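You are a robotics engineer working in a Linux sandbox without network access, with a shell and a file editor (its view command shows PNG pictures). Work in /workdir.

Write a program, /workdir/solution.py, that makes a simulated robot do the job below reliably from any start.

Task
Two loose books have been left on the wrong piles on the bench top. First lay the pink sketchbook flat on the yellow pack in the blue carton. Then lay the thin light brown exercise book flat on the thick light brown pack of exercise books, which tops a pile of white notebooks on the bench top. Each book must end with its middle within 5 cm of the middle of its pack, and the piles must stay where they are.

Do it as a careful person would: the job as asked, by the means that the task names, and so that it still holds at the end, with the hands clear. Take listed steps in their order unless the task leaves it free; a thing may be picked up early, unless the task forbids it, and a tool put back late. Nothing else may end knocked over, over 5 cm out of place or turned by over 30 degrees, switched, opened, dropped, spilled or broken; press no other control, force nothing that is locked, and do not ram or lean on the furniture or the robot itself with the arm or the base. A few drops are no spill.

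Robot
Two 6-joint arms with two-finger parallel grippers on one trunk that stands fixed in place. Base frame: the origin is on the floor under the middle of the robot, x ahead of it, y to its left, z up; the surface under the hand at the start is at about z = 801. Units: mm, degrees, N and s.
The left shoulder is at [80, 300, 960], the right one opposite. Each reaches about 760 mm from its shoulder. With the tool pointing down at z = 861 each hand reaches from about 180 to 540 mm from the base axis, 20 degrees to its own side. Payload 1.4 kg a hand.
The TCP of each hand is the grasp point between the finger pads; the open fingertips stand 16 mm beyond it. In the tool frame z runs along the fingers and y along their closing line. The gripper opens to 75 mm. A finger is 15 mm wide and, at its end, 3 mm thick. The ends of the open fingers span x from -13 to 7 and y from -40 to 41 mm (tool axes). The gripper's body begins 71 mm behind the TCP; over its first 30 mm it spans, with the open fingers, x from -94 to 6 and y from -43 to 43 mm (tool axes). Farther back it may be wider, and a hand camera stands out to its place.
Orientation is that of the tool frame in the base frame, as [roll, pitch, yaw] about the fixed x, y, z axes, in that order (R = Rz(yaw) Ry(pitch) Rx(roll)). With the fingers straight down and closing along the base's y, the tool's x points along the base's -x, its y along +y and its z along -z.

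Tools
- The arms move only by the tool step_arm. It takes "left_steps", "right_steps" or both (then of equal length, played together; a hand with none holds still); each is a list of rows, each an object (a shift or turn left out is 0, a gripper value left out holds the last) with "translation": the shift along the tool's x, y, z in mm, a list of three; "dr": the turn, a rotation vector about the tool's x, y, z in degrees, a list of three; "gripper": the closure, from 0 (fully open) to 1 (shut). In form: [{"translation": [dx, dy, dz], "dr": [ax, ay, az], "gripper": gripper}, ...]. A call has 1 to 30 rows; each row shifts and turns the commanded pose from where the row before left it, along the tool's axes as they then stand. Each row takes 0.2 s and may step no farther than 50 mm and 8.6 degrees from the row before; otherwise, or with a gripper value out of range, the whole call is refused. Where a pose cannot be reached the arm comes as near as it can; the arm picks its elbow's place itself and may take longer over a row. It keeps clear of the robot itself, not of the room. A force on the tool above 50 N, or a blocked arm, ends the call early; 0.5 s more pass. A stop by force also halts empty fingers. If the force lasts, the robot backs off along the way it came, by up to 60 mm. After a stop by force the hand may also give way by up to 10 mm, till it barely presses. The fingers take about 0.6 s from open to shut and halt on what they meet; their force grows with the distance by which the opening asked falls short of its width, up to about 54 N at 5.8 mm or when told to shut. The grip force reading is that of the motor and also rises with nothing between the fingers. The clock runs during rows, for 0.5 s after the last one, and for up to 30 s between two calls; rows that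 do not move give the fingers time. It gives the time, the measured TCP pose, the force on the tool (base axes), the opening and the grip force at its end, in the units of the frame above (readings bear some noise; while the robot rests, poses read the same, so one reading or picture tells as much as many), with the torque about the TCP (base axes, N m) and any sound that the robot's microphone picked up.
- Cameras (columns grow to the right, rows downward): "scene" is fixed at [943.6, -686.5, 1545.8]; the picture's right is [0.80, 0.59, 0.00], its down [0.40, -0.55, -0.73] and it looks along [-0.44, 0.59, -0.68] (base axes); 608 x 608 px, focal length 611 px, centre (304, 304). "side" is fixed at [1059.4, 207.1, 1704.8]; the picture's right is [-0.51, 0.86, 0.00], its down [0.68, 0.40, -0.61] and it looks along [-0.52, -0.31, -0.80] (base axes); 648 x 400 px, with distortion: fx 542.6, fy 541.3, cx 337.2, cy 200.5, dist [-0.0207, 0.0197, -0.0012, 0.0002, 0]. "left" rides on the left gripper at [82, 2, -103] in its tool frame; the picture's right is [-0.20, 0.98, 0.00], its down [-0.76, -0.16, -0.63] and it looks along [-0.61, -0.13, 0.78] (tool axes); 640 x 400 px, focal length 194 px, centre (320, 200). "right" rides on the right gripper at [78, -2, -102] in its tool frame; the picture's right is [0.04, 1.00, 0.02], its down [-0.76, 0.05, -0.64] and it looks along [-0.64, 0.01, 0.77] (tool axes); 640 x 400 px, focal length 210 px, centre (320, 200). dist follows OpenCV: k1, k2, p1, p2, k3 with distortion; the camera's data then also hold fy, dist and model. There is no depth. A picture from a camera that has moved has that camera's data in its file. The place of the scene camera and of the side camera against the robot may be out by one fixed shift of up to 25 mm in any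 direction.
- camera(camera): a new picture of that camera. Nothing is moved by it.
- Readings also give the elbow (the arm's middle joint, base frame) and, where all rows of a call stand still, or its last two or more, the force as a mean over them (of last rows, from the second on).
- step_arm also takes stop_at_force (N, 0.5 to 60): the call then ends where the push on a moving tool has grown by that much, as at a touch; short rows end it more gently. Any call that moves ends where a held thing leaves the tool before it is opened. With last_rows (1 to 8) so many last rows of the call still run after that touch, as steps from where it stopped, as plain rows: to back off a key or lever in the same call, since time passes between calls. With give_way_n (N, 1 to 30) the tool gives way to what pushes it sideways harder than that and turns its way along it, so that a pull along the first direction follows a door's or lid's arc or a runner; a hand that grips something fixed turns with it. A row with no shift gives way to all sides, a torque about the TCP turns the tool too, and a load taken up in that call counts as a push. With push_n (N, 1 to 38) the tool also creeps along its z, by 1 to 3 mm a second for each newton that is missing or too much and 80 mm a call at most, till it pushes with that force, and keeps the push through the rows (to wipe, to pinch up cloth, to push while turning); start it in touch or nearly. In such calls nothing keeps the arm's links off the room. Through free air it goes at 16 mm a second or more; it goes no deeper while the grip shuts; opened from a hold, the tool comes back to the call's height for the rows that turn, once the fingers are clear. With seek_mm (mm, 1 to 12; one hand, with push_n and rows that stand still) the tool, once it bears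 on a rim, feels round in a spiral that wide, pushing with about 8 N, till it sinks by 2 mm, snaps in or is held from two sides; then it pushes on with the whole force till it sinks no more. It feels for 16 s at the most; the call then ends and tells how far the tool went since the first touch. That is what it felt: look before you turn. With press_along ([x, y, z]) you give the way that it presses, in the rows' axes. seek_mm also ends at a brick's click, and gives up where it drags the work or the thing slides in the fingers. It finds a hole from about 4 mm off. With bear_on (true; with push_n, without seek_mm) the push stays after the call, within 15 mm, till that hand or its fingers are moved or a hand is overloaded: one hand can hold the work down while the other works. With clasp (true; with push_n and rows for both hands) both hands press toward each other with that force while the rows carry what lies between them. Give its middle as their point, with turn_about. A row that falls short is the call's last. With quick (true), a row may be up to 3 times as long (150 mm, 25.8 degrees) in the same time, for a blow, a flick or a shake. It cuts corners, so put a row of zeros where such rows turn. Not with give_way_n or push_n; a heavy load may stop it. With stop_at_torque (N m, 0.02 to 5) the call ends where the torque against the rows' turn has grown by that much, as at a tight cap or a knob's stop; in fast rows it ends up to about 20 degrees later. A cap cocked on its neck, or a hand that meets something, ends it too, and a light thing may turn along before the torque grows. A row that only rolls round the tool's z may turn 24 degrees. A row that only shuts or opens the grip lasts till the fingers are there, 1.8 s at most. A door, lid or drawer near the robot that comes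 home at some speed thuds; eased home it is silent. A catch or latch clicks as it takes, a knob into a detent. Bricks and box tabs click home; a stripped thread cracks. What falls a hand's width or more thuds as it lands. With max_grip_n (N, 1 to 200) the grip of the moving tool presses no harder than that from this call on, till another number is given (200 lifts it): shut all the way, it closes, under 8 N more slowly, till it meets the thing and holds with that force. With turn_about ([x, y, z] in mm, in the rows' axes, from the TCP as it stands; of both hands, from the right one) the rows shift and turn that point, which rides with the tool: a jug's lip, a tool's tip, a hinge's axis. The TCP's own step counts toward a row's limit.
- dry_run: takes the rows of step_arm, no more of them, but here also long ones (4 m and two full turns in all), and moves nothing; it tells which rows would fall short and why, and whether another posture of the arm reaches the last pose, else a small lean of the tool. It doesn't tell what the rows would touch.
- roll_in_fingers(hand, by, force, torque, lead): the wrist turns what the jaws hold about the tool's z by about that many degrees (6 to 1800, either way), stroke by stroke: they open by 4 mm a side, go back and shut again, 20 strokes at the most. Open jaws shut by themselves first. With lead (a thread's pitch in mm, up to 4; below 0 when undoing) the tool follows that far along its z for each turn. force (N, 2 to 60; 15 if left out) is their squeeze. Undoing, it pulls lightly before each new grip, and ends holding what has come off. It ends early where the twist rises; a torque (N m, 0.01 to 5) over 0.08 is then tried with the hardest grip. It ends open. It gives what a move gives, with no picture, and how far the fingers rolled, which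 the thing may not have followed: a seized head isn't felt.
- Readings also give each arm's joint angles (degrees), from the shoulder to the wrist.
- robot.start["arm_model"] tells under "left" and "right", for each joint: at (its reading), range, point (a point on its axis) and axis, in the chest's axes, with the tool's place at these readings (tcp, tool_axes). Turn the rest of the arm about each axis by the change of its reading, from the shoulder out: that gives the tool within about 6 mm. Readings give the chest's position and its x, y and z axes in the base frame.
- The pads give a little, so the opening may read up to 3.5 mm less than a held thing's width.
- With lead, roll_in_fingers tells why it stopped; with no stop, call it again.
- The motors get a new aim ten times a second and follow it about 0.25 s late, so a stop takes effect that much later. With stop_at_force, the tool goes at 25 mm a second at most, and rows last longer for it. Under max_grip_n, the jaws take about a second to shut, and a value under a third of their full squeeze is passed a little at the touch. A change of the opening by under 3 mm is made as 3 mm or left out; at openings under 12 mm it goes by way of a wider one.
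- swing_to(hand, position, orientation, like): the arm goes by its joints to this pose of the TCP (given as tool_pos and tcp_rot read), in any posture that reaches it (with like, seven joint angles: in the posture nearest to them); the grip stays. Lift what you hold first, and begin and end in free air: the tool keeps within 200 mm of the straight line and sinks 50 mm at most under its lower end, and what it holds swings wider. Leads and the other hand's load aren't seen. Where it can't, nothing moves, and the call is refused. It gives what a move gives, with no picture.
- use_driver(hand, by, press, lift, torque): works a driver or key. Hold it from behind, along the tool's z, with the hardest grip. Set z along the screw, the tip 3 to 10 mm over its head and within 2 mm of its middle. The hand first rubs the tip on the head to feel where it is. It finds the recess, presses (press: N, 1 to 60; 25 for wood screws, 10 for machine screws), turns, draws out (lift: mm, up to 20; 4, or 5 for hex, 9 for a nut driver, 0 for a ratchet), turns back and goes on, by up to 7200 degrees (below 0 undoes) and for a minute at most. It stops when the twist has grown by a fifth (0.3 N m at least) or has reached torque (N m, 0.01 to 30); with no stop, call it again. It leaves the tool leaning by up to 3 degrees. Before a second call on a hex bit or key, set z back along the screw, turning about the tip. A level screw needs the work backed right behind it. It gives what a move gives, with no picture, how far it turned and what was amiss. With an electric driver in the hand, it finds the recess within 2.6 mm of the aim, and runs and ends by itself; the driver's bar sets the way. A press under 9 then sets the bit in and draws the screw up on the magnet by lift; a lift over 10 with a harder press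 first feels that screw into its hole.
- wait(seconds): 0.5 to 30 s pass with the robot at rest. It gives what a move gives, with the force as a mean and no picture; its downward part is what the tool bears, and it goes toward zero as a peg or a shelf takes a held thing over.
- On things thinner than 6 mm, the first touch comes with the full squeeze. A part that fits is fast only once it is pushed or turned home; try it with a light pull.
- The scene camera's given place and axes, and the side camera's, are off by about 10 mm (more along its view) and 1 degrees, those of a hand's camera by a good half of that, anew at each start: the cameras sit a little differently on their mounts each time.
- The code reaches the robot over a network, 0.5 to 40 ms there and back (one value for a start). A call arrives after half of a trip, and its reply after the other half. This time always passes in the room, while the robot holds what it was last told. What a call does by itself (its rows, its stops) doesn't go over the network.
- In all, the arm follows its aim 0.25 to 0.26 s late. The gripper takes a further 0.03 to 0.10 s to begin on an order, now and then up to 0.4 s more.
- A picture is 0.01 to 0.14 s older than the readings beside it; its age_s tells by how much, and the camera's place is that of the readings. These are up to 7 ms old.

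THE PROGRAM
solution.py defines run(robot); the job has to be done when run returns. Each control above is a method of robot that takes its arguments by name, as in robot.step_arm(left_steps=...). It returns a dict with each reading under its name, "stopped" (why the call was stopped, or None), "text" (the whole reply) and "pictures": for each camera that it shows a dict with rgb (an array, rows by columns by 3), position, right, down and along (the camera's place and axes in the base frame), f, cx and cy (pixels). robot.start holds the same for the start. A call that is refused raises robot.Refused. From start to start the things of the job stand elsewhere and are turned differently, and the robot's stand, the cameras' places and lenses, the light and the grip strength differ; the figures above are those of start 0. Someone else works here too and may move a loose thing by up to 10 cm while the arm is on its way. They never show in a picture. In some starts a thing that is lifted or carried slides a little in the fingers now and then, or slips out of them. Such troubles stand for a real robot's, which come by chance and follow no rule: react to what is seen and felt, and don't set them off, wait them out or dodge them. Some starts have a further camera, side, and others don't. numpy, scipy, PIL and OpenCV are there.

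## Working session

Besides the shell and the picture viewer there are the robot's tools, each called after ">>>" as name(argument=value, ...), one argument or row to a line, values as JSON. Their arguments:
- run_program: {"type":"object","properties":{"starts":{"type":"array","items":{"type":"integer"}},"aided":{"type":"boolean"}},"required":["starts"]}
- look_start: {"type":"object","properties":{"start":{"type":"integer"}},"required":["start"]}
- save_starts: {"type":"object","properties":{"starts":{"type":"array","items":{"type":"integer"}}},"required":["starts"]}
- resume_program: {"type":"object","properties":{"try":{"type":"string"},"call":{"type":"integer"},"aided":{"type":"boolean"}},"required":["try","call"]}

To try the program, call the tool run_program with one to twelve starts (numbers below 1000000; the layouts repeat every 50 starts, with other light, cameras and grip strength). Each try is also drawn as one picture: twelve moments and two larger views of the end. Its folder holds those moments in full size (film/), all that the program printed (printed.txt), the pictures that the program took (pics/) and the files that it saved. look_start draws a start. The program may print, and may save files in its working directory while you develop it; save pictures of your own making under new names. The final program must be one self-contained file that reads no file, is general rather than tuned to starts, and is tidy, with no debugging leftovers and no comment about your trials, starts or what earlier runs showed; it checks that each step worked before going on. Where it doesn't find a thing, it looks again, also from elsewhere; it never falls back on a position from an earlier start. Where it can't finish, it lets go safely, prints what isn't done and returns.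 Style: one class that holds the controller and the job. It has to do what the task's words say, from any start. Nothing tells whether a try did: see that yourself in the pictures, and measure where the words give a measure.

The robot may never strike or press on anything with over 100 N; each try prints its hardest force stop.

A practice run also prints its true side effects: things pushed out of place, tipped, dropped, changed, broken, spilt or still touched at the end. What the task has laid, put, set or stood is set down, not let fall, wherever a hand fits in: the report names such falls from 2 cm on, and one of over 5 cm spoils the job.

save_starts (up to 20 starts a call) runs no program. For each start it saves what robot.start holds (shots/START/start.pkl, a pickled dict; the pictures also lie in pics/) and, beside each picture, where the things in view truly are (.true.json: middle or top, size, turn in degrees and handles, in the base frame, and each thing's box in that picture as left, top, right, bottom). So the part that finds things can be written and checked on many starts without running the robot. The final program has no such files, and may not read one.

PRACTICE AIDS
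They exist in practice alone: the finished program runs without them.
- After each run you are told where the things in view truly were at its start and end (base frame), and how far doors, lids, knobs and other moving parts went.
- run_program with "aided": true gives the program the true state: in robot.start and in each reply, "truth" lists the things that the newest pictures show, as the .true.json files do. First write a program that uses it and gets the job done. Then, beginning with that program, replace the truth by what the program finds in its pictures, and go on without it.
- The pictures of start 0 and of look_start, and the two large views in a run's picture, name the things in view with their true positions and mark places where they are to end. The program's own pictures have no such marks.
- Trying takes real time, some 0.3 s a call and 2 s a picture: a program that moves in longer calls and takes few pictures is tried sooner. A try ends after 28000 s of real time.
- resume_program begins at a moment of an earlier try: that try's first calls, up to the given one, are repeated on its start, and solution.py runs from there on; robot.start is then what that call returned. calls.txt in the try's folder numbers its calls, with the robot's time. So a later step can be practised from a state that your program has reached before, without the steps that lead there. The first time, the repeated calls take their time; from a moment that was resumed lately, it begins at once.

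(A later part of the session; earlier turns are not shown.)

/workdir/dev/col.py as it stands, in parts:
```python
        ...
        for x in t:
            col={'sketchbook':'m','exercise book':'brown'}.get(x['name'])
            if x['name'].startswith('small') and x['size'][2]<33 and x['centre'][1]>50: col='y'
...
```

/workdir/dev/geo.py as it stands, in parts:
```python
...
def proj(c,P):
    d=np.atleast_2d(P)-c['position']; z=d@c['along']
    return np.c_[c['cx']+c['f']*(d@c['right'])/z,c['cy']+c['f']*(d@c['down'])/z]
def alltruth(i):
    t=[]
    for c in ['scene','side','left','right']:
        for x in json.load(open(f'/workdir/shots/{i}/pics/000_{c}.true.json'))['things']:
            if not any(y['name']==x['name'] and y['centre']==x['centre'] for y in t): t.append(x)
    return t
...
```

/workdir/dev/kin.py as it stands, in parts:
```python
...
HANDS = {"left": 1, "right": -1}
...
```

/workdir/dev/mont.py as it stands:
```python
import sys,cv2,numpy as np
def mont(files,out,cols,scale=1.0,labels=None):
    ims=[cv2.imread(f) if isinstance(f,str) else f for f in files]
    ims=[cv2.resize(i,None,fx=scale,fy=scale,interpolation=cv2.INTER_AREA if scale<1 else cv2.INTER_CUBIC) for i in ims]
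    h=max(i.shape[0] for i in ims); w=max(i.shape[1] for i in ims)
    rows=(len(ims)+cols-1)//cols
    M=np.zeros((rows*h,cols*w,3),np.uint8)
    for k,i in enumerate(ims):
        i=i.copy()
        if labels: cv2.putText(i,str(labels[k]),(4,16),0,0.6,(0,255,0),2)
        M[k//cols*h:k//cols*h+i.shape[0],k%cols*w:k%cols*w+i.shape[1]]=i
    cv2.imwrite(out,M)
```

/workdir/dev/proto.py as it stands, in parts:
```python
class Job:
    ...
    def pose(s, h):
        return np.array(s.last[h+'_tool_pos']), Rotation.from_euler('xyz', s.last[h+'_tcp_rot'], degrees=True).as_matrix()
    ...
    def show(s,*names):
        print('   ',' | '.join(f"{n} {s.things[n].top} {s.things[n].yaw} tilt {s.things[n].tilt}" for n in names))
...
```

View /workdir/dev/m.png

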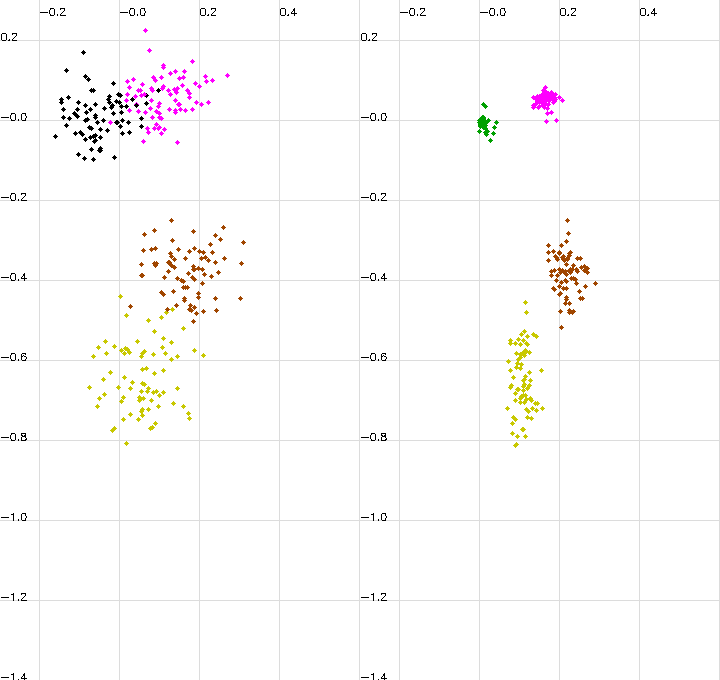

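```bash
cd /workdir/dev; cat > tips.py <<'E'
from geo import *
from kin import *
ims=[]
for i in range(0,24):
    s=pickle.load(open(f'/workdir/shots/{i}/start.pkl','rb'))
    for h in HANDS:
        c=s['pictures'][h];p=np.array(s[h+'_tool_pos']);R=Rotation.from_euler('xyz',s[h+'_tcp_rot'],degrees=True).as_matrix()
        U=proj(c,[p+R@[x,y,16] for y in(-38.5,38.5) for x in (-3,)])
        im=cv2.convertScaleAbs(c['rgb'][...,::-1],alpha=1.5)
        for u in U: cv2.circle(im,tuple(u.round().astype(int)),1,(0,255,0),-1)
        m=U.mean(0).astype(int)
        ims.append(im[m[1]-40:m[1]+60,m[0]-100:m[0]+100])
        if i<4: print((R.T@(c['position']-p)).round(),(R.T@c['along']).round(2),c['f'],c['rgb'].shape)
mont(ims,'m.png',6)
E
python3 tips.py
```

```text
[  83.    2. -104.] [-0.61 -0.13  0.78] 194.0 (400, 640, 3)
[  78.   -2. -102.] [-0.64  0.01  0.77] 209.9 (400, 640, 3)
[  82.    3. -105.] [-0.6 -0.1  0.8] 214.2 (400, 640, 3)
[  82.  -13. -100.] [-0.55  0.12  0.82] 214.1 (400, 640, 3)
[  79.    4. -100.] [-0.59 -0.08  0.81] 199.9 (400, 640, 3)
[  81.  -13. -103.] [-0.6   0.02  0.8 ] 175.4 (400, 640, 3)
[  84.    7. -102.] [-0.67 -0.08  0.74] 187.9 (400, 640, 3)
[ 83.  -6. -98.] [-0.57  0.03  0.82] 173.9 (400, 640, 3)
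```

View /workdir/dev/m.png

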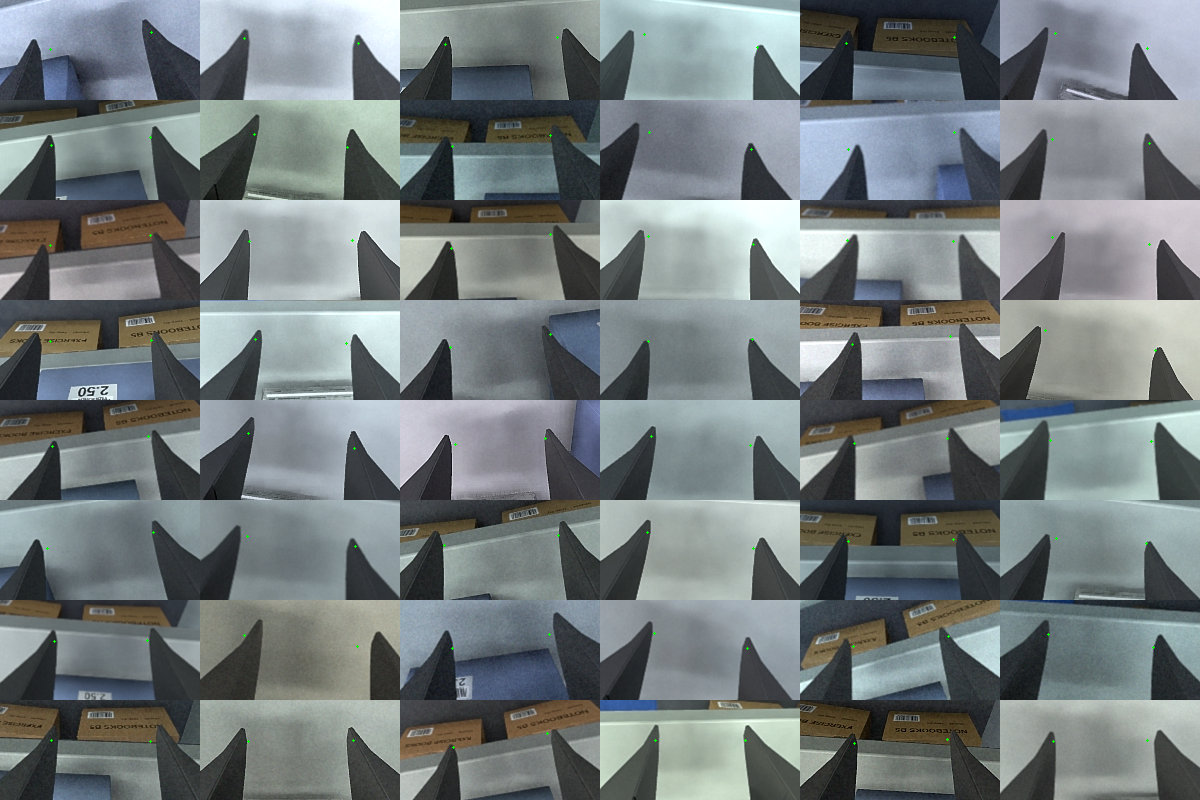

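```bash
cd /workdir/dev; cat > tips2.py <<'E'
from geo import *
from kin import *
from scipy.optimize import least_squares
np.set_printoptions(precision=1,suppress=True,linewidth=200)
T=[];outer={1:[],-1:[]};inner={1:[],-1:[]};res=[]
for i in range(40):
    if i==33: continue
    s=pickle.load(open(f'/workdir/shots/{i}/start.pkl','rb'));h='right'
    c=s['pictures'][h];p=np.array(s[h+'_tool_pos']);R=Rotation.from_euler('xyz',s[h+'_tcp_rot'],degrees=True).as_matrix()
    c=dict(c,position=R.T@(c['position']-p),**{k:R.T@c[k] for k in('right','down','along')})
    g=cv2.resize(cv2.GaussianBlur(c['rgb'].astype(np.float32).mean(2),(0,0),.6),None,fx=4,fy=4,interpolation=cv2.INTER_CUBIC)
    tips=[];cs=[]
    for sg in(-1,1):
        u=(proj(c,[[5,39*sg,16],[5,44*sg,-25]])*4).astype(int)
        x0,y0=u[0]-[260,120];W=g[y0:y0+480,x0:x0+520]
        m=(W<(np.median(W[40:100,200:320])+g[u[1][1],u[1][0]])/2).astype(np.uint8)
        C=max(cv2.findContours(m,cv2.RETR_EXTERNAL,cv2.CHAIN_APPROX_NONE)[0],key=cv2.contourArea)[:,0]
        C=C[(C>1).all(1)&(C<[518,478]).all(1)];C=(C+[x0,y0]+.5)/4
        d=(u[0]-u[1]);d=d/np.linalg.norm(d);k=C@d;tips.append(C[k>k.max()-.6].mean(0));cs.append(C)
    f=lambda t:(proj(dict(c,position=c['position']+t),[[5,-39,16],[5,39,16]])-tips).ravel()
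    r=least_squares(f,np.zeros(3));t=r.x
    if np.abs(r.fun).max()>1.5: print('skip',i,r.fun);continue
    T.append(np.array([c['right'],c['down'],c['along']])@t);res.append(r.fun)
    o=c['position']+t
    for sg,C in zip((-1,1),cs):
        D=c['along']+np.outer((C[:,0]-c['cx'])/c['f'],c['right'])+np.outer((C[:,1]-c['cy'])/c['f'],c['down'])
        P=o+D*((5-o[0])/D[:,:1]);k=P[:,1]*sg>38.5;outer[sg].append(P[k])
        P=o+D*((37.5*sg-o[1])/D[:,1:2]);inner[sg].append(P[~k])
print(np.mean(T,0),np.std(T,0),np.std(res,0))
for sg in(-1,1):
    O=np.vstack(outer[sg]);I=np.vstack(inner[sg])
    zs=np.arange(12,-70,-8);print(zs)
    for A,k in((O,1),(I,0)):
        print(np.array([np.percentile(A[abs(A[:,2]-z)<1.5,k],[25,50,75]) if (abs(A[:,2]-z)<1.5).any() else [0,0,0] for z in zs]).T)
E
python3 tips2.py
```

```text
skip 2 [  2.4 -14.2  -2.4  14.3]
skip 8 [-0.3  3.6  0.3 -3.7]
skip 10 [ -0.1 -19.7   0.1  20.2]
skip 25 [  0.3 -11.   -0.3  11. ]
skip 27 [ 1.1 -6.3 -1.1  6.3]
skip 28 [ -1.1  11.2   1.1 -11.4]
skip 31 [-10.5 -20.9  10.5  20.9]
skip 39 [ 1.  -9.5 -1.   9.6]
[-0.5  1.3  0.5] [3.4 3.6 6.1] [0.  0.3 0.  0.4]
[ 12   4  -4 -12 -20 -28 -36 -44 -52 -60 -68]
[[-42.1 -43.5 -44.9 -46.7 -50.1 -53.4 -56.8 -59.9 -61.  -61.1   0. ]
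 [-41.9 -43.3 -44.7 -46.4 -49.6 -52.9 -56.2 -59.3 -60.9 -61.1   0. ]
 [-41.7 -43.  -44.4 -46.  -49.2 -52.4 -55.6 -58.6 -60.9 -61.1   0. ]]
[[ -4.9 -14.1 -20.5 -25.3 -30.  -34.7 -40.9   0.    0.    0.    0. ]
 [ -1.8 -12.7 -19.1 -23.5 -28.1 -33.3 -33.7   0.    0.    0.    0. ]
 [  2.8 -11.6 -17.7 -21.8 -25.6 -29.7 -33.2   0.    0.    0.    0. ]]
[ 12   4  -4 -12 -20 -28 -36 -44 -52 -60 -68]
[[41.9 43.4 44.8 46.5 49.8 53.1 56.5 59.4 63.9 51.4  0. ]
 [42.1 43.5 45.  46.9 50.3 53.7 57.1 60.2 64.2 51.8  0. ]
 [42.3 43.8 45.3 47.3 50.7 54.2 57.8 61.  64.4 52.2  0. ]]
[[ -6.9 -38.6 -50.1 -44.2 -42.1 -38.9 -45.8   0.    0.    0.    0. ]
 [ -5.3 -13.6 -20.4 -26.4 -32.5 -36.2 -43.3   0.    0.    0.    0. ]
 [ -2.  -12.5 -18.8 -24.2 -29.5 -34.3 -40.6   0.    0.    0.    0. ]]
```

```bash
cd /workdir/dev; cat > p1_head.py <<'E'
"""Lay two loose books on their packs.

The books and packs are tracked as rectangles whose edges are fitted in all cameras, together with the errors of
the cameras' places. A book is slid on its pile until an edge stands out toward the robot, pinched there by its
faces, carried over, set down far edge first, and checked.
"""
import itertools
import math
from types import SimpleNamespace

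import cv2
import numpy as np
from scipy.spatial.transform import Rotation

UP = np.array([0.0, 0.0, 1.0])
HANDS = {"left": 1, "right": -1}

# Things: colour, rough size (width, length, thickness) and rough height of the top over the bench, in mm.
THINGS = {
    "sketchbook": SimpleNamespace(colour="pink", size=(150.0, 200.0, 9.0), height=119.0),
    "exercise book": SimpleNamespace(colour="brown", size=(181.0, 186.0, 6.0), height=106.0),
    "yellow pack": SimpleNamespace(colour="yellow", size=(150.0, 210.0, 30.0), height=148.0),
    "brown pack": SimpleNamespace(colour="brown", size=(150.0, 210.0, 40.0), height=110.0),
    "blue pack": SimpleNamespace(colour="blue", size=(150.0, 210.0, 30.0), height=100.0),
}
GOALS = {"sketchbook": "yellow pack", "exercise book": "brown pack"}
PACKS = [name for name in THINGS if name not in GOALS]
ROUGH_BENCH_Z = 801.0
BENCH_AREA = np.array([[250.0, -650.0], [950.0, 650.0]])

# Ranges of hue (degrees) and saturation in the plane (log R/G, log B/G), taken against the room's grey.
COLOURS = {
    "pink": (-15, 55, 0.085, 0.33),
    "brown": (-71, -42, 0.22, 0.8),
    "yellow": (-97, -71, 0.33, 1.3),
    "blue": (95, 150, 0.14, 0.7),
}

# The estimate holds for each thing x, y, z, yaw, two tilts, width and length, and for each camera a shift and a turn.
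SLOTS = {name: np.arange(8) + 8 * k for k, name in enumerate(THINGS)}
SLOTS.update({name: np.arange(6) + 8 * len(THINGS) + 6 * k for k, name in enumerate(["scene", "side", *HANDS])})
FIXED_CAMERA_DOUBT = (18.0, 18.0, 18.0, 1.0, 1.0, 1.0)
HAND_DOUBT = (6.0, 6.0, 6.0, 3.0, 3.0, 3.0)
CORNERS = np.array([[1, -1], [1, 1], [-1, 1], [-1, -1]]) / 2

# Arm. Joints: swing, shoulder, elbow, wrist pitch, wrist yaw, roll.
SWING_AXIS = np.array([60.0, 300.0])
SHOULDER_OUT, SHOULDER_Z = 20.0, 960.0
UPPER_ARM, FOREARM, FOREARM_BEND = 264.0, 252.3, 13.75
WRIST_LINK = 74.0
WRIST_TO_TCP = np.array([44.0, 0.0, 166.0])
JOINT_LOW = np.array([-100.0, -88.0, 18.0, -88.0, -88.0, -118.0])
JOINT_HIGH = np.array([100.0, 118.0, 175.0, 88.0, 88.0, 118.0])
JOINT_STIFFNESS = np.array([80.0, 80.0, 80.0, 10.0, 10.0, 10.0])  # N m per radian
JOINT_FRICTION = np.array([0.15, 0.7, 0.7, 0.4, 0.3, 0.3])  # degrees by which a joint trails its aim
LEVEL_TOOL = np.array([[0.0, 0.0, 1.0], [0.0, 1.0, 0.0], [-1.0, 0.0, 0.0]])
TUCKED = np.array([0.0, -40.0, 110.0, 70.0, 0.0, 0.0])

# Gripper, in tool axes.
FULL_GAP = 75.0
FINGERTIP = np.array([-3.0, 0.0, 16.0])
TIP_THICKNESS = 3.5
OPEN_FINGER_OUTLINE = np.array([[-35, 37.5, -28], [-13, 37.5, 4], [4, 37.5, 15.5], [5, 41, 16], [5, 46.2, -11],
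                                [5, 59.8, -44]])


def turn(axis, degrees):
    c, s = math.cos(math.radians(degrees)), math.sin(math.radians(degrees))
    if axis == "y":
        return np.array([[c, 0.0, s], [0.0, 1.0, 0.0], [-s, 0.0, c]])
    return np.array([[c, -s, 0.0], [s, c, 0.0], [0.0, 0.0, 1.0]])


def spin(vector):
    """Matrix of a rotation vector in degrees."""
    return cv2.Rodrigues(np.radians(np.asarray(vector, float)))[0]


def spin_between(axes, other):
    """Rotation vector in degrees, in the first frame, that leads to the second."""
    return Rotation.from_matrix(axes.T @ other).as_rotvec(degrees=True)


def towards(degrees):
    return turn("z", degrees)[:, 0]


def bearing(vector):
    return math.degrees(math.atan2(vector[1], vector[0]))


def wrap(degrees, period=360.0):
    return (degrees + period / 2) % period - period / 2


def level(vector):
    return vector * (1.0, 1.0, 0.0)


def length(vectors):
    return np.linalg.norm(vectors, axis=-1)


def grid(*ranges):
    return np.stack(np.meshgrid(*ranges, indexing="ij"), axis=-1).reshape(-1, len(ranges)).astype(float)


def tool_axes(heading, pitch, roll):
    """Tool pointing along `heading`, `pitch` below level; with a roll of +-90 the fingers close up and down."""
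    return turn("z", heading) @ turn("y", pitch) @ LEVEL_TOOL @ turn("z", roll)


def tip_pose(tip, axes):
    """Pose of the TCP that puts the point between the fingertips at `tip`."""
    return tip - axes @ FINGERTIP, axes


def shifted(pose, shift):
    return pose[0] + shift, pose[1]


def blend(start, end, share):
    return start[0] + share * (end[0] - start[0]), start[1] @ spin(share * spin_between(start[1], end[1]))


def arm_base(hand):
    return np.array([SWING_AXIS[0], SWING_AXIS[1] * HANDS[hand], SHOULDER_Z])


def arm_pose(hand, joints):
    """Pose of the TCP at these joint angles."""
    swing, shoulder, elbow, pitch, yaw, roll = joints
    slopes = np.array([shoulder, shoulder + elbow - FOREARM_BEND, shoulder + elbow + pitch]) - 90
    links = np.array([UPPER_ARM, FOREARM, WRIST_LINK])
    wrist = (SHOULDER_OUT + links @ np.cos(np.radians(slopes)), 0.0, -links @ np.sin(np.radians(slopes)))
    axes = turn("z", swing) @ turn("y", slopes[2]) @ turn("z", yaw) @ LEVEL_TOOL @ turn("z", roll)
    return arm_base(hand) + turn("z", swing) @ wrist + axes @ WRIST_TO_TCP, axes


def arm_joints(hand, pose):
    """Joint angles for a pose of the TCP, elbow up; beyond reach the elbow comes out straight."""
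    position, axes = pose
    wrist = position - axes @ WRIST_TO_TCP - arm_base(hand)
    swing = bearing(wrist)
    local = turn("z", -swing) @ axes
    yaw = math.degrees(math.atan2(local[1, 2], math.hypot(local[0, 2], local[2, 2])))
    slope = math.degrees(math.atan2(-local[2, 2], local[0, 2]))
    roll = bearing((turn("y", slope) @ turn("z", yaw) @ LEVEL_TOOL).T @ local[:, 0])
    out = math.hypot(wrist[0], wrist[1]) - SHOULDER_OUT - WRIST_LINK * math.cos(math.radians(slope))
    up = wrist[2] + WRIST_LINK * math.sin(math.radians(slope))
    cosine = (out ** 2 + up ** 2 - UPPER_ARM ** 2 - FOREARM ** 2) / (2 * UPPER_ARM * FOREARM)
    bend = math.acos(max(-1.0, min(1.0, cosine)))
    shoulder = bearing((up, out)) - bearing((UPPER_ARM + FOREARM * math.cos(bend), FOREARM * math.sin(bend)))
    elbow = math.degrees(bend) + FOREARM_BEND
    return np.array([swing, shoulder, elbow, slope + 90 - shoulder - elbow, yaw, roll])


def joint_margin(hand, *poses):
    """Degrees left to the nearest joint limit over these poses."""
    joints = np.array([arm_joints(hand, pose) for pose in poses])
    return min((joints - JOINT_LOW).min(), (JOINT_HIGH - joints).min())


def joint_give(hand, joints, force):
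    """How far beyond `joints` the soft motors must aim for the fingertips to exert `force`."""
    def tip(angles):
        position, axes = arm_pose(hand, angles)
        return position + axes @ FINGERTIP

    levers = np.array([tip(joints + step) - tip(joints - step) for step in np.eye(6) / 2]) / math.radians(1) / 1000
    return np.degrees(levers @ force / JOINT_STIFFNESS)


def sample(image, pixels):
    """Values of the image at these pixel places; zero outside it."""
    flat = np.clip(pixels - 0.5, -10, 5000).astype(np.float32).reshape(len(pixels), -1, 2)
    return cv2.remap(image, flat, None, cv2.INTER_LINEAR).reshape(pixels.shape[:-1] + image.shape[2:])


def to_pixels(view, points):
    """Pixel places of points given in a camera's axes; those behind it land far outside the picture."""
    depth = points[..., 2:]
    return np.where(depth > 15, view.centre + view.focal * points[..., :2] / np.maximum(depth, 15), -1e4)


def in_picture(view, pixels, margin=3):
    return ((pixels > margin) & (pixels < np.array(view.light.shape[::-1]) - margin)).all(axis=-1)


def rim_points(count):
    """Points round the unit square, and the outward normal at each."""
    shares = (np.arange(count)[:, None] + 1) / (count + 1)
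    sides = list(zip(CORNERS, np.roll(CORNERS, -1, axis=0)))
    return np.vstack([a + shares * (b - a) for a, b in sides]), np.repeat([a + b for a, b in sides], count, axis=0)


def on_face(box, spots):
    """Base-frame places of points given in mm on a box's top face."""
    return box.top + spots @ box.axes[:, :2].T


def beyond_rim(box, points):
    """How far points lie outside a box's outline seen from above; negative inside."""
    excess = np.abs((points - box.top) @ turn("z", box.yaw)[:, :2]) - box.size / 2
    return length(np.maximum(excess, 0)) + np.minimum(excess.max(axis=-1), 0)

E
cat > p2_see.py <<'E'

class BookJob:
    """The controller and the job."""

    def __init__(self, robot):
        self.robot = robot
        self.readings = robot.start
        self.fixed_cameras = [name for name in ("scene", "side") if name in robot.start["pictures"]]
        self.estimate = np.zeros(sum(len(slots) for slots in SLOTS.values()))
        self.covariance = np.eye(len(self.estimate))
        for camera in self.fixed_cameras:
            self.assume(camera, np.zeros(6), FIXED_CAMERA_DOUBT)
        self.aligned = set()
        self.seen = {}
        self.held = None
        self.grey = {}
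        self.mount = {hand: np.zeros(3) for hand in HANDS}
        self.aim = {hand: self.read_pose(hand) for hand in HANDS}
        self.joints = {hand: arm_joints(hand, self.aim[hand]) for hand in HANDS}
        self.trend = {hand: np.zeros(6) for hand in HANDS}
        self.trim = {hand: np.zeros(6) for hand in HANDS}

    # ---- the estimate ----

    def assume(self, name, values, doubt):
        """Set the leading values of a thing or camera and forget what was known of them."""
        slots = SLOTS[name][:len(values)]
        self.estimate[slots] = values
        self.covariance[slots, :] = 0
        self.covariance[:, slots] = 0
        self.covariance[slots, slots] = np.square(doubt)

    def box(self, name, estimate=None):
        values = (self.estimate if estimate is None else estimate)[SLOTS[name]]
        return SimpleNamespace(top=values[:3], yaw=values[3], size=values[6:], thickness=THINGS[name].size[2],
                               axes=spin((*values[4:6], 0)) @ turn("z", values[3]))

    def lying(self):
        return [name for name in THINGS if name in self.seen and name != self.held]

    def pack_under(self, book):
        box = self.box(book)
        for name in PACKS:
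            pack = self.box(name)
            if name in self.seen and beyond_rim(pack, box.top) < 0 and abs(box.top[2] - box.thickness - pack.top[2]) < 14:
                return name
        return None

    # ---- seeing ----

    def read_pose(self, hand):
        return (np.array(self.readings[hand + "_tool_pos"]),
                Rotation.from_euler("xyz", self.readings[hand + "_tcp_rot"], degrees=True).as_matrix())

    def view(self, camera, picture=None):
        """A picture, new unless given, with its camera's place and a mask for each colour."""
        picture = picture or self.robot.camera(camera=camera)["pictures"][camera]
        rgb, focal = picture["rgb"], np.array([picture["f"], picture.get("fy", picture["f"])])
        if "dist" in picture:
            lens = np.array([[focal[0], 0, picture["cx"]], [0, focal[1], picture["cy"]], [0, 0, 1]])
            rgb = cv2.undistort(rgb, lens, np.asarray(picture["dist"], float))
        rgb = rgb.astype(np.float32)
        smooth = cv2.GaussianBlur(rgb, (0, 0), 1.0)
        light = smooth.mean(axis=2)
        chroma = np.log(smooth[..., ::2] + 4) - np.log(smooth[..., 1:2] + 4)
        if camera not in self.grey:
            plain = (light > 0.8 * np.median(light)) & (np.abs(chroma).max(axis=2) < 0.3)
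            self.grey[camera] = np.median(chroma[plain], axis=0)
        chroma -= self.grey[camera]
        hue, saturation = np.degrees(np.arctan2(chroma[..., 1], chroma[..., 0])), length(chroma)
        lit = light > 0.35 * np.percentile(light, 95)
        masks = {colour: lit & (hue > low) & (hue < high) & (saturation > pale) & (saturation < deep)
                 for colour, (low, high, pale, deep) in COLOURS.items()}
        axes = np.array([picture["right"], picture["down"], picture["along"]], float).T
        pivot = position = np.array(picture["position"], float)
        if camera in HANDS:
            pivot, position = self.read_pose(camera)[0], position + axes @ self.mount[camera]
        return SimpleNamespace(camera=camera, rgb=cv2.GaussianBlur(rgb, (0, 0), 0.7), light=light, masks=masks,
                               faces={}, position=position, pivot=pivot, axes=axes, focal=focal,
                               centre=np.array([picture["cx"], picture["cy"]]))

    def calibrate_mount(self, hand, views):
        """Find where the hand's camera truly sits from the outline of the open fingers; the last view is current."""
        last, (position, axes) = views[-1], self.read_pose(hand)
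        points, normals = [], []
        for side in (1, -1):
            outline = (position + (OPEN_FINGER_OUTLINE * (1, side, 1)) @ axes.T - last.position) @ last.axes
            pixels = to_pixels(last, outline)
            for k, (dx, dy) in enumerate(np.diff(pixels, axis=0)):
                for share in np.linspace(0.1, 0.9, 6):
                    points.append(outline[k] + share * (outline[k + 1] - outline[k]))
                    normals.append(side * np.array([dy, -dx]) / math.hypot(dx, dy))
        best = np.zeros(3)
        for step, reach in ((1.5, 2.5), (0.3, 1.5)):
            steps = np.arange(-9, 10) * step
            shifts = best + grid(steps, steps, 1.8 * steps)
            pixels, across = to_pixels(last, np.array(points) - shifts[:, None]), reach * np.array(normals)
            contrast = sum(np.tanh(2 * np.log((sample(view.light, pixels + across) + 8)
                                              / (sample(view.light, pixels - across) + 8))) for view in views)
            best = shifts[contrast.mean(axis=1).argmax()]
        self.mount[hand] = best
        last.position = last.position + last.axes @ best

    def in_camera(self, view, points, estimate=None):
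        error = (self.estimate if estimate is None else estimate)[SLOTS[view.camera]]
        return ((points - view.pivot - error[:3]) @ spin(error[3:]) + view.pivot - view.position) @ view.axes

    def project(self, view, points, estimate=None):
        return to_pixels(view, self.in_camera(view, points, estimate))

    def face_mask(self, view, name):
        """Pixels with the thing's colour and the brightness of its top, which leaves out its darker sides."""
        if name not in view.faces:
            mask = view.masks[THINGS[name].colour]
            region = mask
            if name in self.seen:
                box = self.box(name)
                spots = grid(np.linspace(-0.5, 0.5, 25), np.linspace(-0.5, 0.5, 25)) * box.size
                pixels = self.project(view, on_face(box, spots))
                columns, rows = pixels[in_picture(view, pixels)].astype(int).T
                hits = mask[rows, columns]
                if hits.sum() > 25:
                    region = rows[hits], columns[hits]
            floor = 0.74 * np.percentile(view.light[region], 70) if mask.any() else 0
            view.faces[name] = (mask & (view.light > floor)).astype(np.float32)
        return view.faces[name]

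    def align(self, view):
        """Turn a camera roughly so that the known things fall on their colours."""
        spots, normals = rim_points(10)
        rims = []
        for name in self.lying():
            box = self.box(name)
            rings = [self.in_camera(view, on_face(box, spots * box.size + offset * normals)) for offset in (-10, 10)]
            rims.append((cv2.blur(self.face_mask(view, name), (5, 5)), rings))
        best, widest = np.zeros(3), 10.0 if view.camera in HANDS else 4.5
        for reach in (widest, widest / 5):
            steps = np.linspace(-reach, reach, 15)
            spins = best + grid(steps, steps, 0.7 * steps[1::3])
            matrices = Rotation.from_rotvec(spins, degrees=True).as_matrix()
            score = -2 * (length(spins) / widest) ** 2
            for mask, rings in rims:
                inner, outer = (to_pixels(view, ring @ matrices) for ring in rings)
                score += ((sample(mask, inner) - sample(mask, outer)) * in_picture(view, outer)).sum(axis=1)
            best = spins[score.argmax()]
        slots = SLOTS[view.camera]
        before = spin(self.estimate[slots[3:]])
        after = before @ spin(view.axes @ best)
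        self.estimate[slots[:3]] += (before - after) @ (view.position - view.pivot)
        self.estimate[slots[3:]] = spin_between(np.eye(3), after)
        self.aligned.add(view.camera)
        view.faces.clear()

    def search(self, name, views, height):
        """The place at this height where the thing's outline fits its colour best, and the fit (0 to 1) there and
        at the place known so far."""
        cell = 4.0
        low, high = BENCH_AREA
        if name in PACKS and name in self.seen:
            low, high = self.box(name).top[:2] - 260, self.box(name).top[:2] + 260
        xs, ys = np.meshgrid(np.arange(low[0], high[0], cell), np.arange(low[1], high[1], cell))
        points = np.dstack([xs + cell / 2, ys + cell / 2, np.full(xs.shape, height)])
        colour = np.max([sample(self.face_mask(view, name), self.project(view, points)) for view in views], axis=0)
        hidden = np.zeros_like(colour)
        for book in GOALS:
            if name in PACKS and book in self.lying():
                hidden[beyond_rim(self.box(book), points) < 4] = 1
        colour *= 1 - hidden
        inside = colour + 0.6 * hidden
        spots, normals = rim_points(12)
        rim = spots * THINGS[name].size[:2]
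        inner, outer = np.vstack([rim - 6 * normals, 0.6 * rim[::3]]), rim + 6 * normals

        def fit(places):
            def mean(image, ring):
                turned = np.exp(1j * np.radians(places[:, 2:])) * (ring @ (1, 1j))
                return sample(image, (np.dstack([turned.real, turned.imag]) + places[:, None, :2] - low) / cell).mean(axis=1)
            return (mean(inside, inner) - 0.6 * mean(colour, outer)) * np.minimum(1, mean(colour, inner) / 0.12)

        near = cv2.blur(inside, (31, 31)) * (cv2.blur(colour, (51, 51)) > 0.04)
        middles = points[::3, ::3, :2][near[::3, ::3] >= max(0.75 * near.max(), 0.2)][:800]
        known = fit(self.estimate[None, SLOTS[name][[0, 1, 3]]])[0] if name in self.seen else 0.0
        if not len(middles):
            return None, 0.0, known
        places = np.vstack([np.c_[middles, np.full(len(middles), yaw)] for yaw in range(0, 180, 6)])
        steps = np.arange(-6, 7, 2)
        places = (places[np.argsort(-fit(places))[:8], None] + grid(steps, steps, steps / 2)).reshape(-1, 3)
        fits = fit(places)
        x, y, yaw = places[fits.argmax()]
        return np.array([x, y, height, yaw]), fits.max(), known

    def relocate(self, views):
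        """Find things that are not known yet, or that lie elsewhere than thought; tell whether there were any."""
        changed = False
        for name, thing in THINGS.items():
            if name == self.held:
                continue
            if name in self.seen:
                place, fit, known = self.search(name, views, self.box(name).top[2])
                if fit > max(0.55, known + 0.12):
                    self.assume(name, place, (30, 30, 2, 15))
                    changed = True
            else:
                benches = [self.box(other).top[2] - THINGS[other].height for other in self.seen] or [ROUGH_BENCH_Z]
                place, fit, _ = self.search(name, views, np.median(benches) + thing.height)
                if fit > 0.5:
                    self.assume(name, (*place, 0, 0, *thing.size[:2]), (60, 60, 20, 20, 0.2, 0.2, 1.5, 1.5))
                    self.seen[name] = 0.0
                    changed = True
        for view in views:
            view.faces.clear()
        return changed

    def find_edges(self, view, name, reach):
        """Points of the thing's top edges within `reach` pixels of where they are expected."""
        box, (spots, normals) = self.box(name), rim_points(16)
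        rim = spots * box.size
        pixels = self.project(view, on_face(box, rim))
        along = self.project(view, on_face(box, rim + normals[:, ::-1] * (-1, 1))) - pixels
        outward = self.project(view, on_face(box, rim + normals)) - pixels
        across = along[:, ::-1] * (-1, 1) / (length(along)[:, None] + 1e-9)
        across *= np.sign((across * outward).sum(axis=1))[:, None]
        usable = in_picture(view, pixels, 6)
        for book in GOALS:
            if name in PACKS and book in self.lying():
                usable &= beyond_rim(self.box(book), on_face(box, rim - 5 * normals)) > 5
        offsets = np.arange(-reach - 6, reach + 6.1, 0.5)
        lines = pixels[:, None] + offsets[:, None] * across[:, None]
        face = sample(self.face_mask(view, name), lines)
        slope = length(np.gradient(sample(view.rgb, lines), axis=1))
        before, after = np.roll(slope, 1, axis=1), np.roll(slope, -1, axis=1)
        step = np.mean([np.roll(face, k, axis=1) - np.roll(face, -k, axis=1) for k in range(3, 9)], axis=0)
        peaks = (slope >= before) & (slope > after) & (slope > 1.5) & (step > 0.55) & (np.abs(offsets) <= reach)
        merit = np.where(peaks & in_picture(view, lines), 2 + step - 0.3 * np.abs(offsets) / reach, 0)
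        rows = np.flatnonzero(usable & merit.any(axis=1))
        at = rows, merit[rows].argmax(axis=1)
        found = offsets[at[1]] + 0.25 * (before[at] - after[at]) / (before[at] + after[at] - 2 * slope[at])
        return SimpleNamespace(view=view, name=name, rows=rows, spots=spots[rows], across=across[rows],
                               pixels=pixels[rows] + found[:, None] * across[rows])

    def edge_misses(self, edges, estimate):
        box = self.box(edges.name, estimate)
        expected = self.project(edges.view, on_face(box, edges.spots * box.size), estimate)
        return ((edges.pixels - expected) * edges.across).sum(axis=1)

    def refine(self, views, prior):
        """Fit things and cameras to the edges in the views, and return the covariance that results."""
        stiffness = np.linalg.inv(self.covariance)
        nudges = 0.01 * np.eye(len(prior))
        for reach in (14, 10, 7, 5, 4, 3):
            matrix, vector = stiffness.copy(), stiffness @ (prior - self.estimate)
            agreeing = {name: set() for name in self.lying()}
            for view, name in itertools.product(views, agreeing):
                edges = self.find_edges(view, name, reach)
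                if len(edges.rows) < 4:
                    continue
                slots = np.r_[SLOTS[name], SLOTS[view.camera]]
                misses = self.edge_misses(edges, self.estimate)
                slopes = np.array([misses - self.edge_misses(edges, self.estimate + nudges[k]) for k in slots]) / 0.01
                weighted = slopes * 0.5 / (1 + (misses / (0.4 * reach)) ** 2) ** 2
                matrix[np.ix_(slots, slots)] += weighted @ slopes.T
                vector[slots] += weighted @ misses
                agreeing[name].update(edges.rows[np.abs(misses) < 1.5])
            for book in GOALS:
                pack = book in agreeing and self.pack_under(book)
                if pack:
                    link = (nudges[SLOTS[book][2]] - nudges[SLOTS[pack][2]]) / 0.01
                    matrix += np.outer(link, link)
                    vector += link * (THINGS[book].size[2] - link @ self.estimate)
            self.estimate += np.linalg.solve(matrix, vector)
        self.seen.update({name: len(rows) / 64 for name, rows in agreeing.items()})
        return np.linalg.inv(matrix)

    def update(self, views):
        """Bring the estimate up to date with these views. `seen` then tells the share of each outline they show."""
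        for name in self.lying():
            slots = SLOTS[name][[0, 1, 3]]
            self.covariance[slots, slots] += np.square((8, 8, 4) if name in GOALS else (2, 2, 1))
        for view in views:
            if view.camera in HANDS:
                self.assume(view.camera, np.zeros(6), HAND_DOUBT)
                self.aligned.discard(view.camera)
        cameras = np.concatenate([SLOTS[view.camera] for view in views])
        camera_prior = self.estimate[cameras]
        trusted = [view for view in views if view.camera in self.aligned]
        if trusted:
            self.relocate(trusted)
        for view in views:
            if len(self.seen) < 2:
                self.relocate([view])
        for view in views:
            if view.camera not in self.aligned:
                self.align(view)
        for final in (False, False, True):
            prior = self.estimate.copy()
            prior[cameras] = camera_prior
            covariance = self.refine(views, prior)
            if final or not self.relocate(views):
                break
        self.covariance = covariance
E
cat > t_see.py <<'E'
import sys,time,pickle,json
exec(open('p1_head.py').read()+open('p2_see.py').read())
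from geo import alltruth,mont
np.set_printoptions(precision=1,suppress=True,linewidth=220)
def named(t):
    o={}
    for x in t:
        n={'sketchbook':'sketchbook','exercise book':'exercise book','exercise book pack of six':'brown pack'}.get(x['name'])
        if x['name']=='small notebook pack of five' and x['size'][2]<33: n='yellow pack' if x['centre'][1]>50 else 'blue pack'
        if n:o[n]=np.r_[np.array(x['centre'])+UP*x['size'][2]/2,x['yaw']]
    return o
def draw(j,v):
    im=cv2.resize(v.rgb[...,::-1].astype(np.uint8),None,fx=1.5,fy=1.5)
    for n in j.lying():
        b=j.box(n);P=j.project(v,on_face(b,rim_points(30)[0]*b.size))
        for p in P[in_picture(v,P)]: im[int(p[1]*1.5),int(p[0]*1.5)]=(0,255,0)
        for p in j.find_edges(v,n,5).pixels: cv2.circle(im,(int(p[0]*1.5),int(p[1]*1.5)),1,(0,0,255),-1)
    return im
if __name__=='__main__':
  for i in (map(int,sys.argv[1:]) if sys.argv[1:] else range(40)):
    s=pickle.load(open(f'/workdir/shots/{i}/start.pkl','rb'));T=named(alltruth(i));out=[]
    for cams in (['scene'],['scene','side']):
        j=BookJob(SimpleNamespace(start=s));t0=time.time()
        V=[j.view(c,s['pictures'][c]) for c in cams];j.update(V)
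        N=j.lying();A=np.array([j.box(n).top for n in N]);B=np.array([T[n][:3] for n in N])
        dy=np.array([wrap(j.box(n).yaw-T[n][3],90 if n=='exercise book' else 180) for n in N])
        E=(A-A[0])@turn('z',np.median(dy))-(B-B[0]);E-=np.median(E,0)
        out.append(f"{len(N)} e{length(E).round().astype(int)} y{np.abs(dy-np.median(dy)).max():.0f} s{(np.array([j.seen[n] for n in N])*10).astype(int)} {time.time()-t0:.1f}s")
    print(i,' | '.join(out))
    if sys.argv[1:]: mont([draw(j,v) for v in V],'m.png',2)
E
python3 t_see.py
```

```text
0 5 e[ 1  2 19  1  2] y0 s[10  9  9  3  3] 0.4s | 5 e[1 2 4 2 3] y1 s[10 10  9  3  3] 0.5s
1 5 e[ 9  1 17 10  0] y0 s[9 9 9 3 3] 0.3s | 5 e[1 1 5 1 1] y0 s[10 10  9  3  3] 0.5s
2 5 e[ 3  0 19  3  2] y1 s[10  9  9  3  3] 0.3s | 5 e[2 1 4 1 2] y1 s[10  9  9  3  3] 0.5s
3 5 e[ 2  1 15  3  7] y3 s[10 10  6  3  2] 0.4s | 5 e[1 1 4 0 5] y1 s[10 10  8  3  3] 0.5s
4 5 e[ 2  4 19  0  3] y1 s[10 10  8  3  3] 0.4s | 5 e[1 1 2 1 1] y1 s[10 10  9  3  3] 0.5s
5 4 e[ 7  9 12  8] y1 s[10  6  8  3] 0.3s | 5 e[1 3 5 2 3] y0 s[10 10  9  3  3] 0.7s
6 5 e[1 3 5 2 5] y0 s[10 10  8  3  3] 0.3s | 5 e[1 1 4 1 1] y1 s[10 10  9  3  3] 0.4s
7 5 e[ 1  2 12  5  2] y1 s[10  9  9  3  3] 0.3s | 5 e[1 2 2 1 0] y1 s[10 10  9  3  3] 0.4s
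8 5 e[ 0  1 18  1  2] y0 s[10  9  9  3  3] 0.3s | 5 e[1 1 5 1 1] y0 s[10 10  9  3  3] 0.5s
9 5 e[ 1  1 15  1  1] y0 s[ 9 10  5  2  3] 0.4s | 5 e[2 1 2 4 1] y0 s[10 10  7  3  3] 0.8s
10 5 e[ 2  0 14  2  1] y0 s[10 10  6  3  3] 0.4s | 5 e[1 3 2 2 3] y0 s[10 10  8  3  3] 0.5s
11 5 e[5 2 3 5 1] y1 s[10  8  8  3  3] 0.4s | 5 e[1 2 2 1 0] y1 s[10  9  9  3  3] 0.5s
12 5 e[ 2  0 13  1  1] y0 s[10 10  8  3  3] 0.4s | 5 e[1 1 1 0 2] y0 s[10 10  9  3  3] 0.5s
13 5 e[ 1  5 24  0  6] y1 s[ 8 10  8  3  3] 0.4s | 5 e[1 3 2 0 4] y0 s[10 10  9  3  3] 0.5s
14 5 e[ 2 12 17  5 12] y2 s[10 10  9  3  3] 0.4s | 5 e[2 1 3 1 1] y1 s[10 10  9  3  3] 0.5s
15 5 e[ 8  0 14  9  2] y2 s[10 10  8  2  3] 0.3s | 5 e[ 5  0 15  7  3] y2 s[10 10  9  3  3] 0.5s
16 5 e[ 2  1 20  5  3] y1 s[9 9 8 4 3] 0.4s | 5 e[2 1 2 3 1] y1 s[10 10  9  4  3] 0.5s
17 5 e[ 1 14 25  1 16] y1 s[10  9  6  3  3] 0.4s | 5 e[2 3 2 1 2] y1 s[10 10  8  3  3] 0.5s
18 5 e[ 4  3 25  1  3] y0 s[9 9 7 3 3] 0.4s | 5 e[2 2 2 0 2] y1 s[10 10  9  3  3] 0.5s
19 5 e[ 2  0 18  2  2] y0 s[10  9  8  3  3] 0.4s | 5 e[4 1 5 1 2] y1 s[10 10  8  3  3] 0.5s
20 5 e[ 1  0 19  8  2] y1 s[9 9 6 2 3] 0.4s | 5 e[0 2 3 1 4] y1 s[10 10  9  3  3] 0.5s
21 5 e[ 2  3 14  3  1] y0 s[9 7 8 3 3] 0.4s | 5 e[1 2 3 0 1] y1 s[10 10  9  3  3] 0.5s
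22 5 e[ 3  3 14  2  4] y0 s[10  9  9  3  3] 0.4s | 5 e[2 1 7 2 1] y1 s[10 10  9  3  3] 0.5s
23 5 e[ 3  7 14  1  7] y1 s[10  9  9  3  3] 0.3s | 5 e[2 2 2 2 0] y2 s[10 10  9  3  3] 0.5s
24 5 e[ 0 21 18  3 23] y0 s[ 9 10  8  3  3] 0.4s | 5 e[1 1 3 3 1] y1 s[10 10  9  3  3] 0.5s
25 5 e[ 3  1 18 11  3] y1 s[10  9  8  2  3] 0.4s | 5 e[2 1 2 0 1] y0 s[10 10  9  3  3] 0.5s
26 5 e[ 4  2 19  4  1] y1 s[ 9 10  7  3  3] 0.3s | 5 e[1 1 3 2 2] y1 s[10 10  9  3  3] 0.5s
27 5 e[ 2  5 16  1  6] y1 s[10 10  8  3  3] 0.4s | 5 e[1 2 2 1 2] y1 s[10 10  9  3  3] 0.5s
28 2 e[195 195] y21 s[10  6] 0.3s | 5 e[  2   4   6 293   0] y40 s[10  7  9  0  3] 0.5s
29 5 e[1 2 9 1 2] y1 s[9 9 8 3 3] 0.4s | 5 e[1 3 7 0 3] y1 s[10 10  8  3  3] 0.5s
30 5 e[ 1  1 16  1  0] y0 s[10 10  5  3  3] 0.4s | 5 e[0 2 3 0 2] y0 s[10 10  8  3  3] 0.5s
31 5 e[ 2  1 15  2  3] y1 s[9 6 7 2 3] 0.3s | 5 e[1 2 2 1 2] y0 s[9 7 8 3 3] 0.5s
32 5 e[ 2  1 21  3  1] y1 s[9 8 9 3 3] 0.4s | 5 e[2 1 4 2 1] y1 s[10  8  9  3  3] 0.5s
33 5 e[ 1  0 15  2  3] y1 s[10 10  7  3  3] 0.4s | 5 e[1 1 2 2 4] y1 s[10 10  9  3  3] 0.5s
34 5 e[ 2  6 19  1  5] y1 s[10  9  8  3  3] 0.4s | 5 e[0 5 6 1 4] y0 s[10 10  9  3  3] 0.5s
35 5 e[ 3  8 19  2  7] y2 s[9 9 6 2 3] 0.3s | 5 e[1 3 1 0 3] y0 s[10  9  8  3  3] 0.5s
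36 5 e[ 2  1 16  5  2] y1 s[10 10  8  3  3] 0.4s | 5 e[1 2 5 2 1] y1 s[10 10  8  3  3] 0.5s
37 5 e[ 4  0 16  4  1] y0 s[ 9 10  9  3  3] 0.4s | 5 e[2 1 2 1 2] y0 s[10 10  9  3  3] 0.5s
38 5 e[4 0 1 3 2] y1 s[9 9 7 3 3] 0.3s | 5 e[2 1 8 2 2] y1 s[10  9  7  3  3] 0.5s
39 5 e[ 4  2 10  5  3] y0 s[10  7  9  3  3] 0.3s | 5 e[0 2 6 0 3] y0 s[10  7  9  3  3] 0.5s
```

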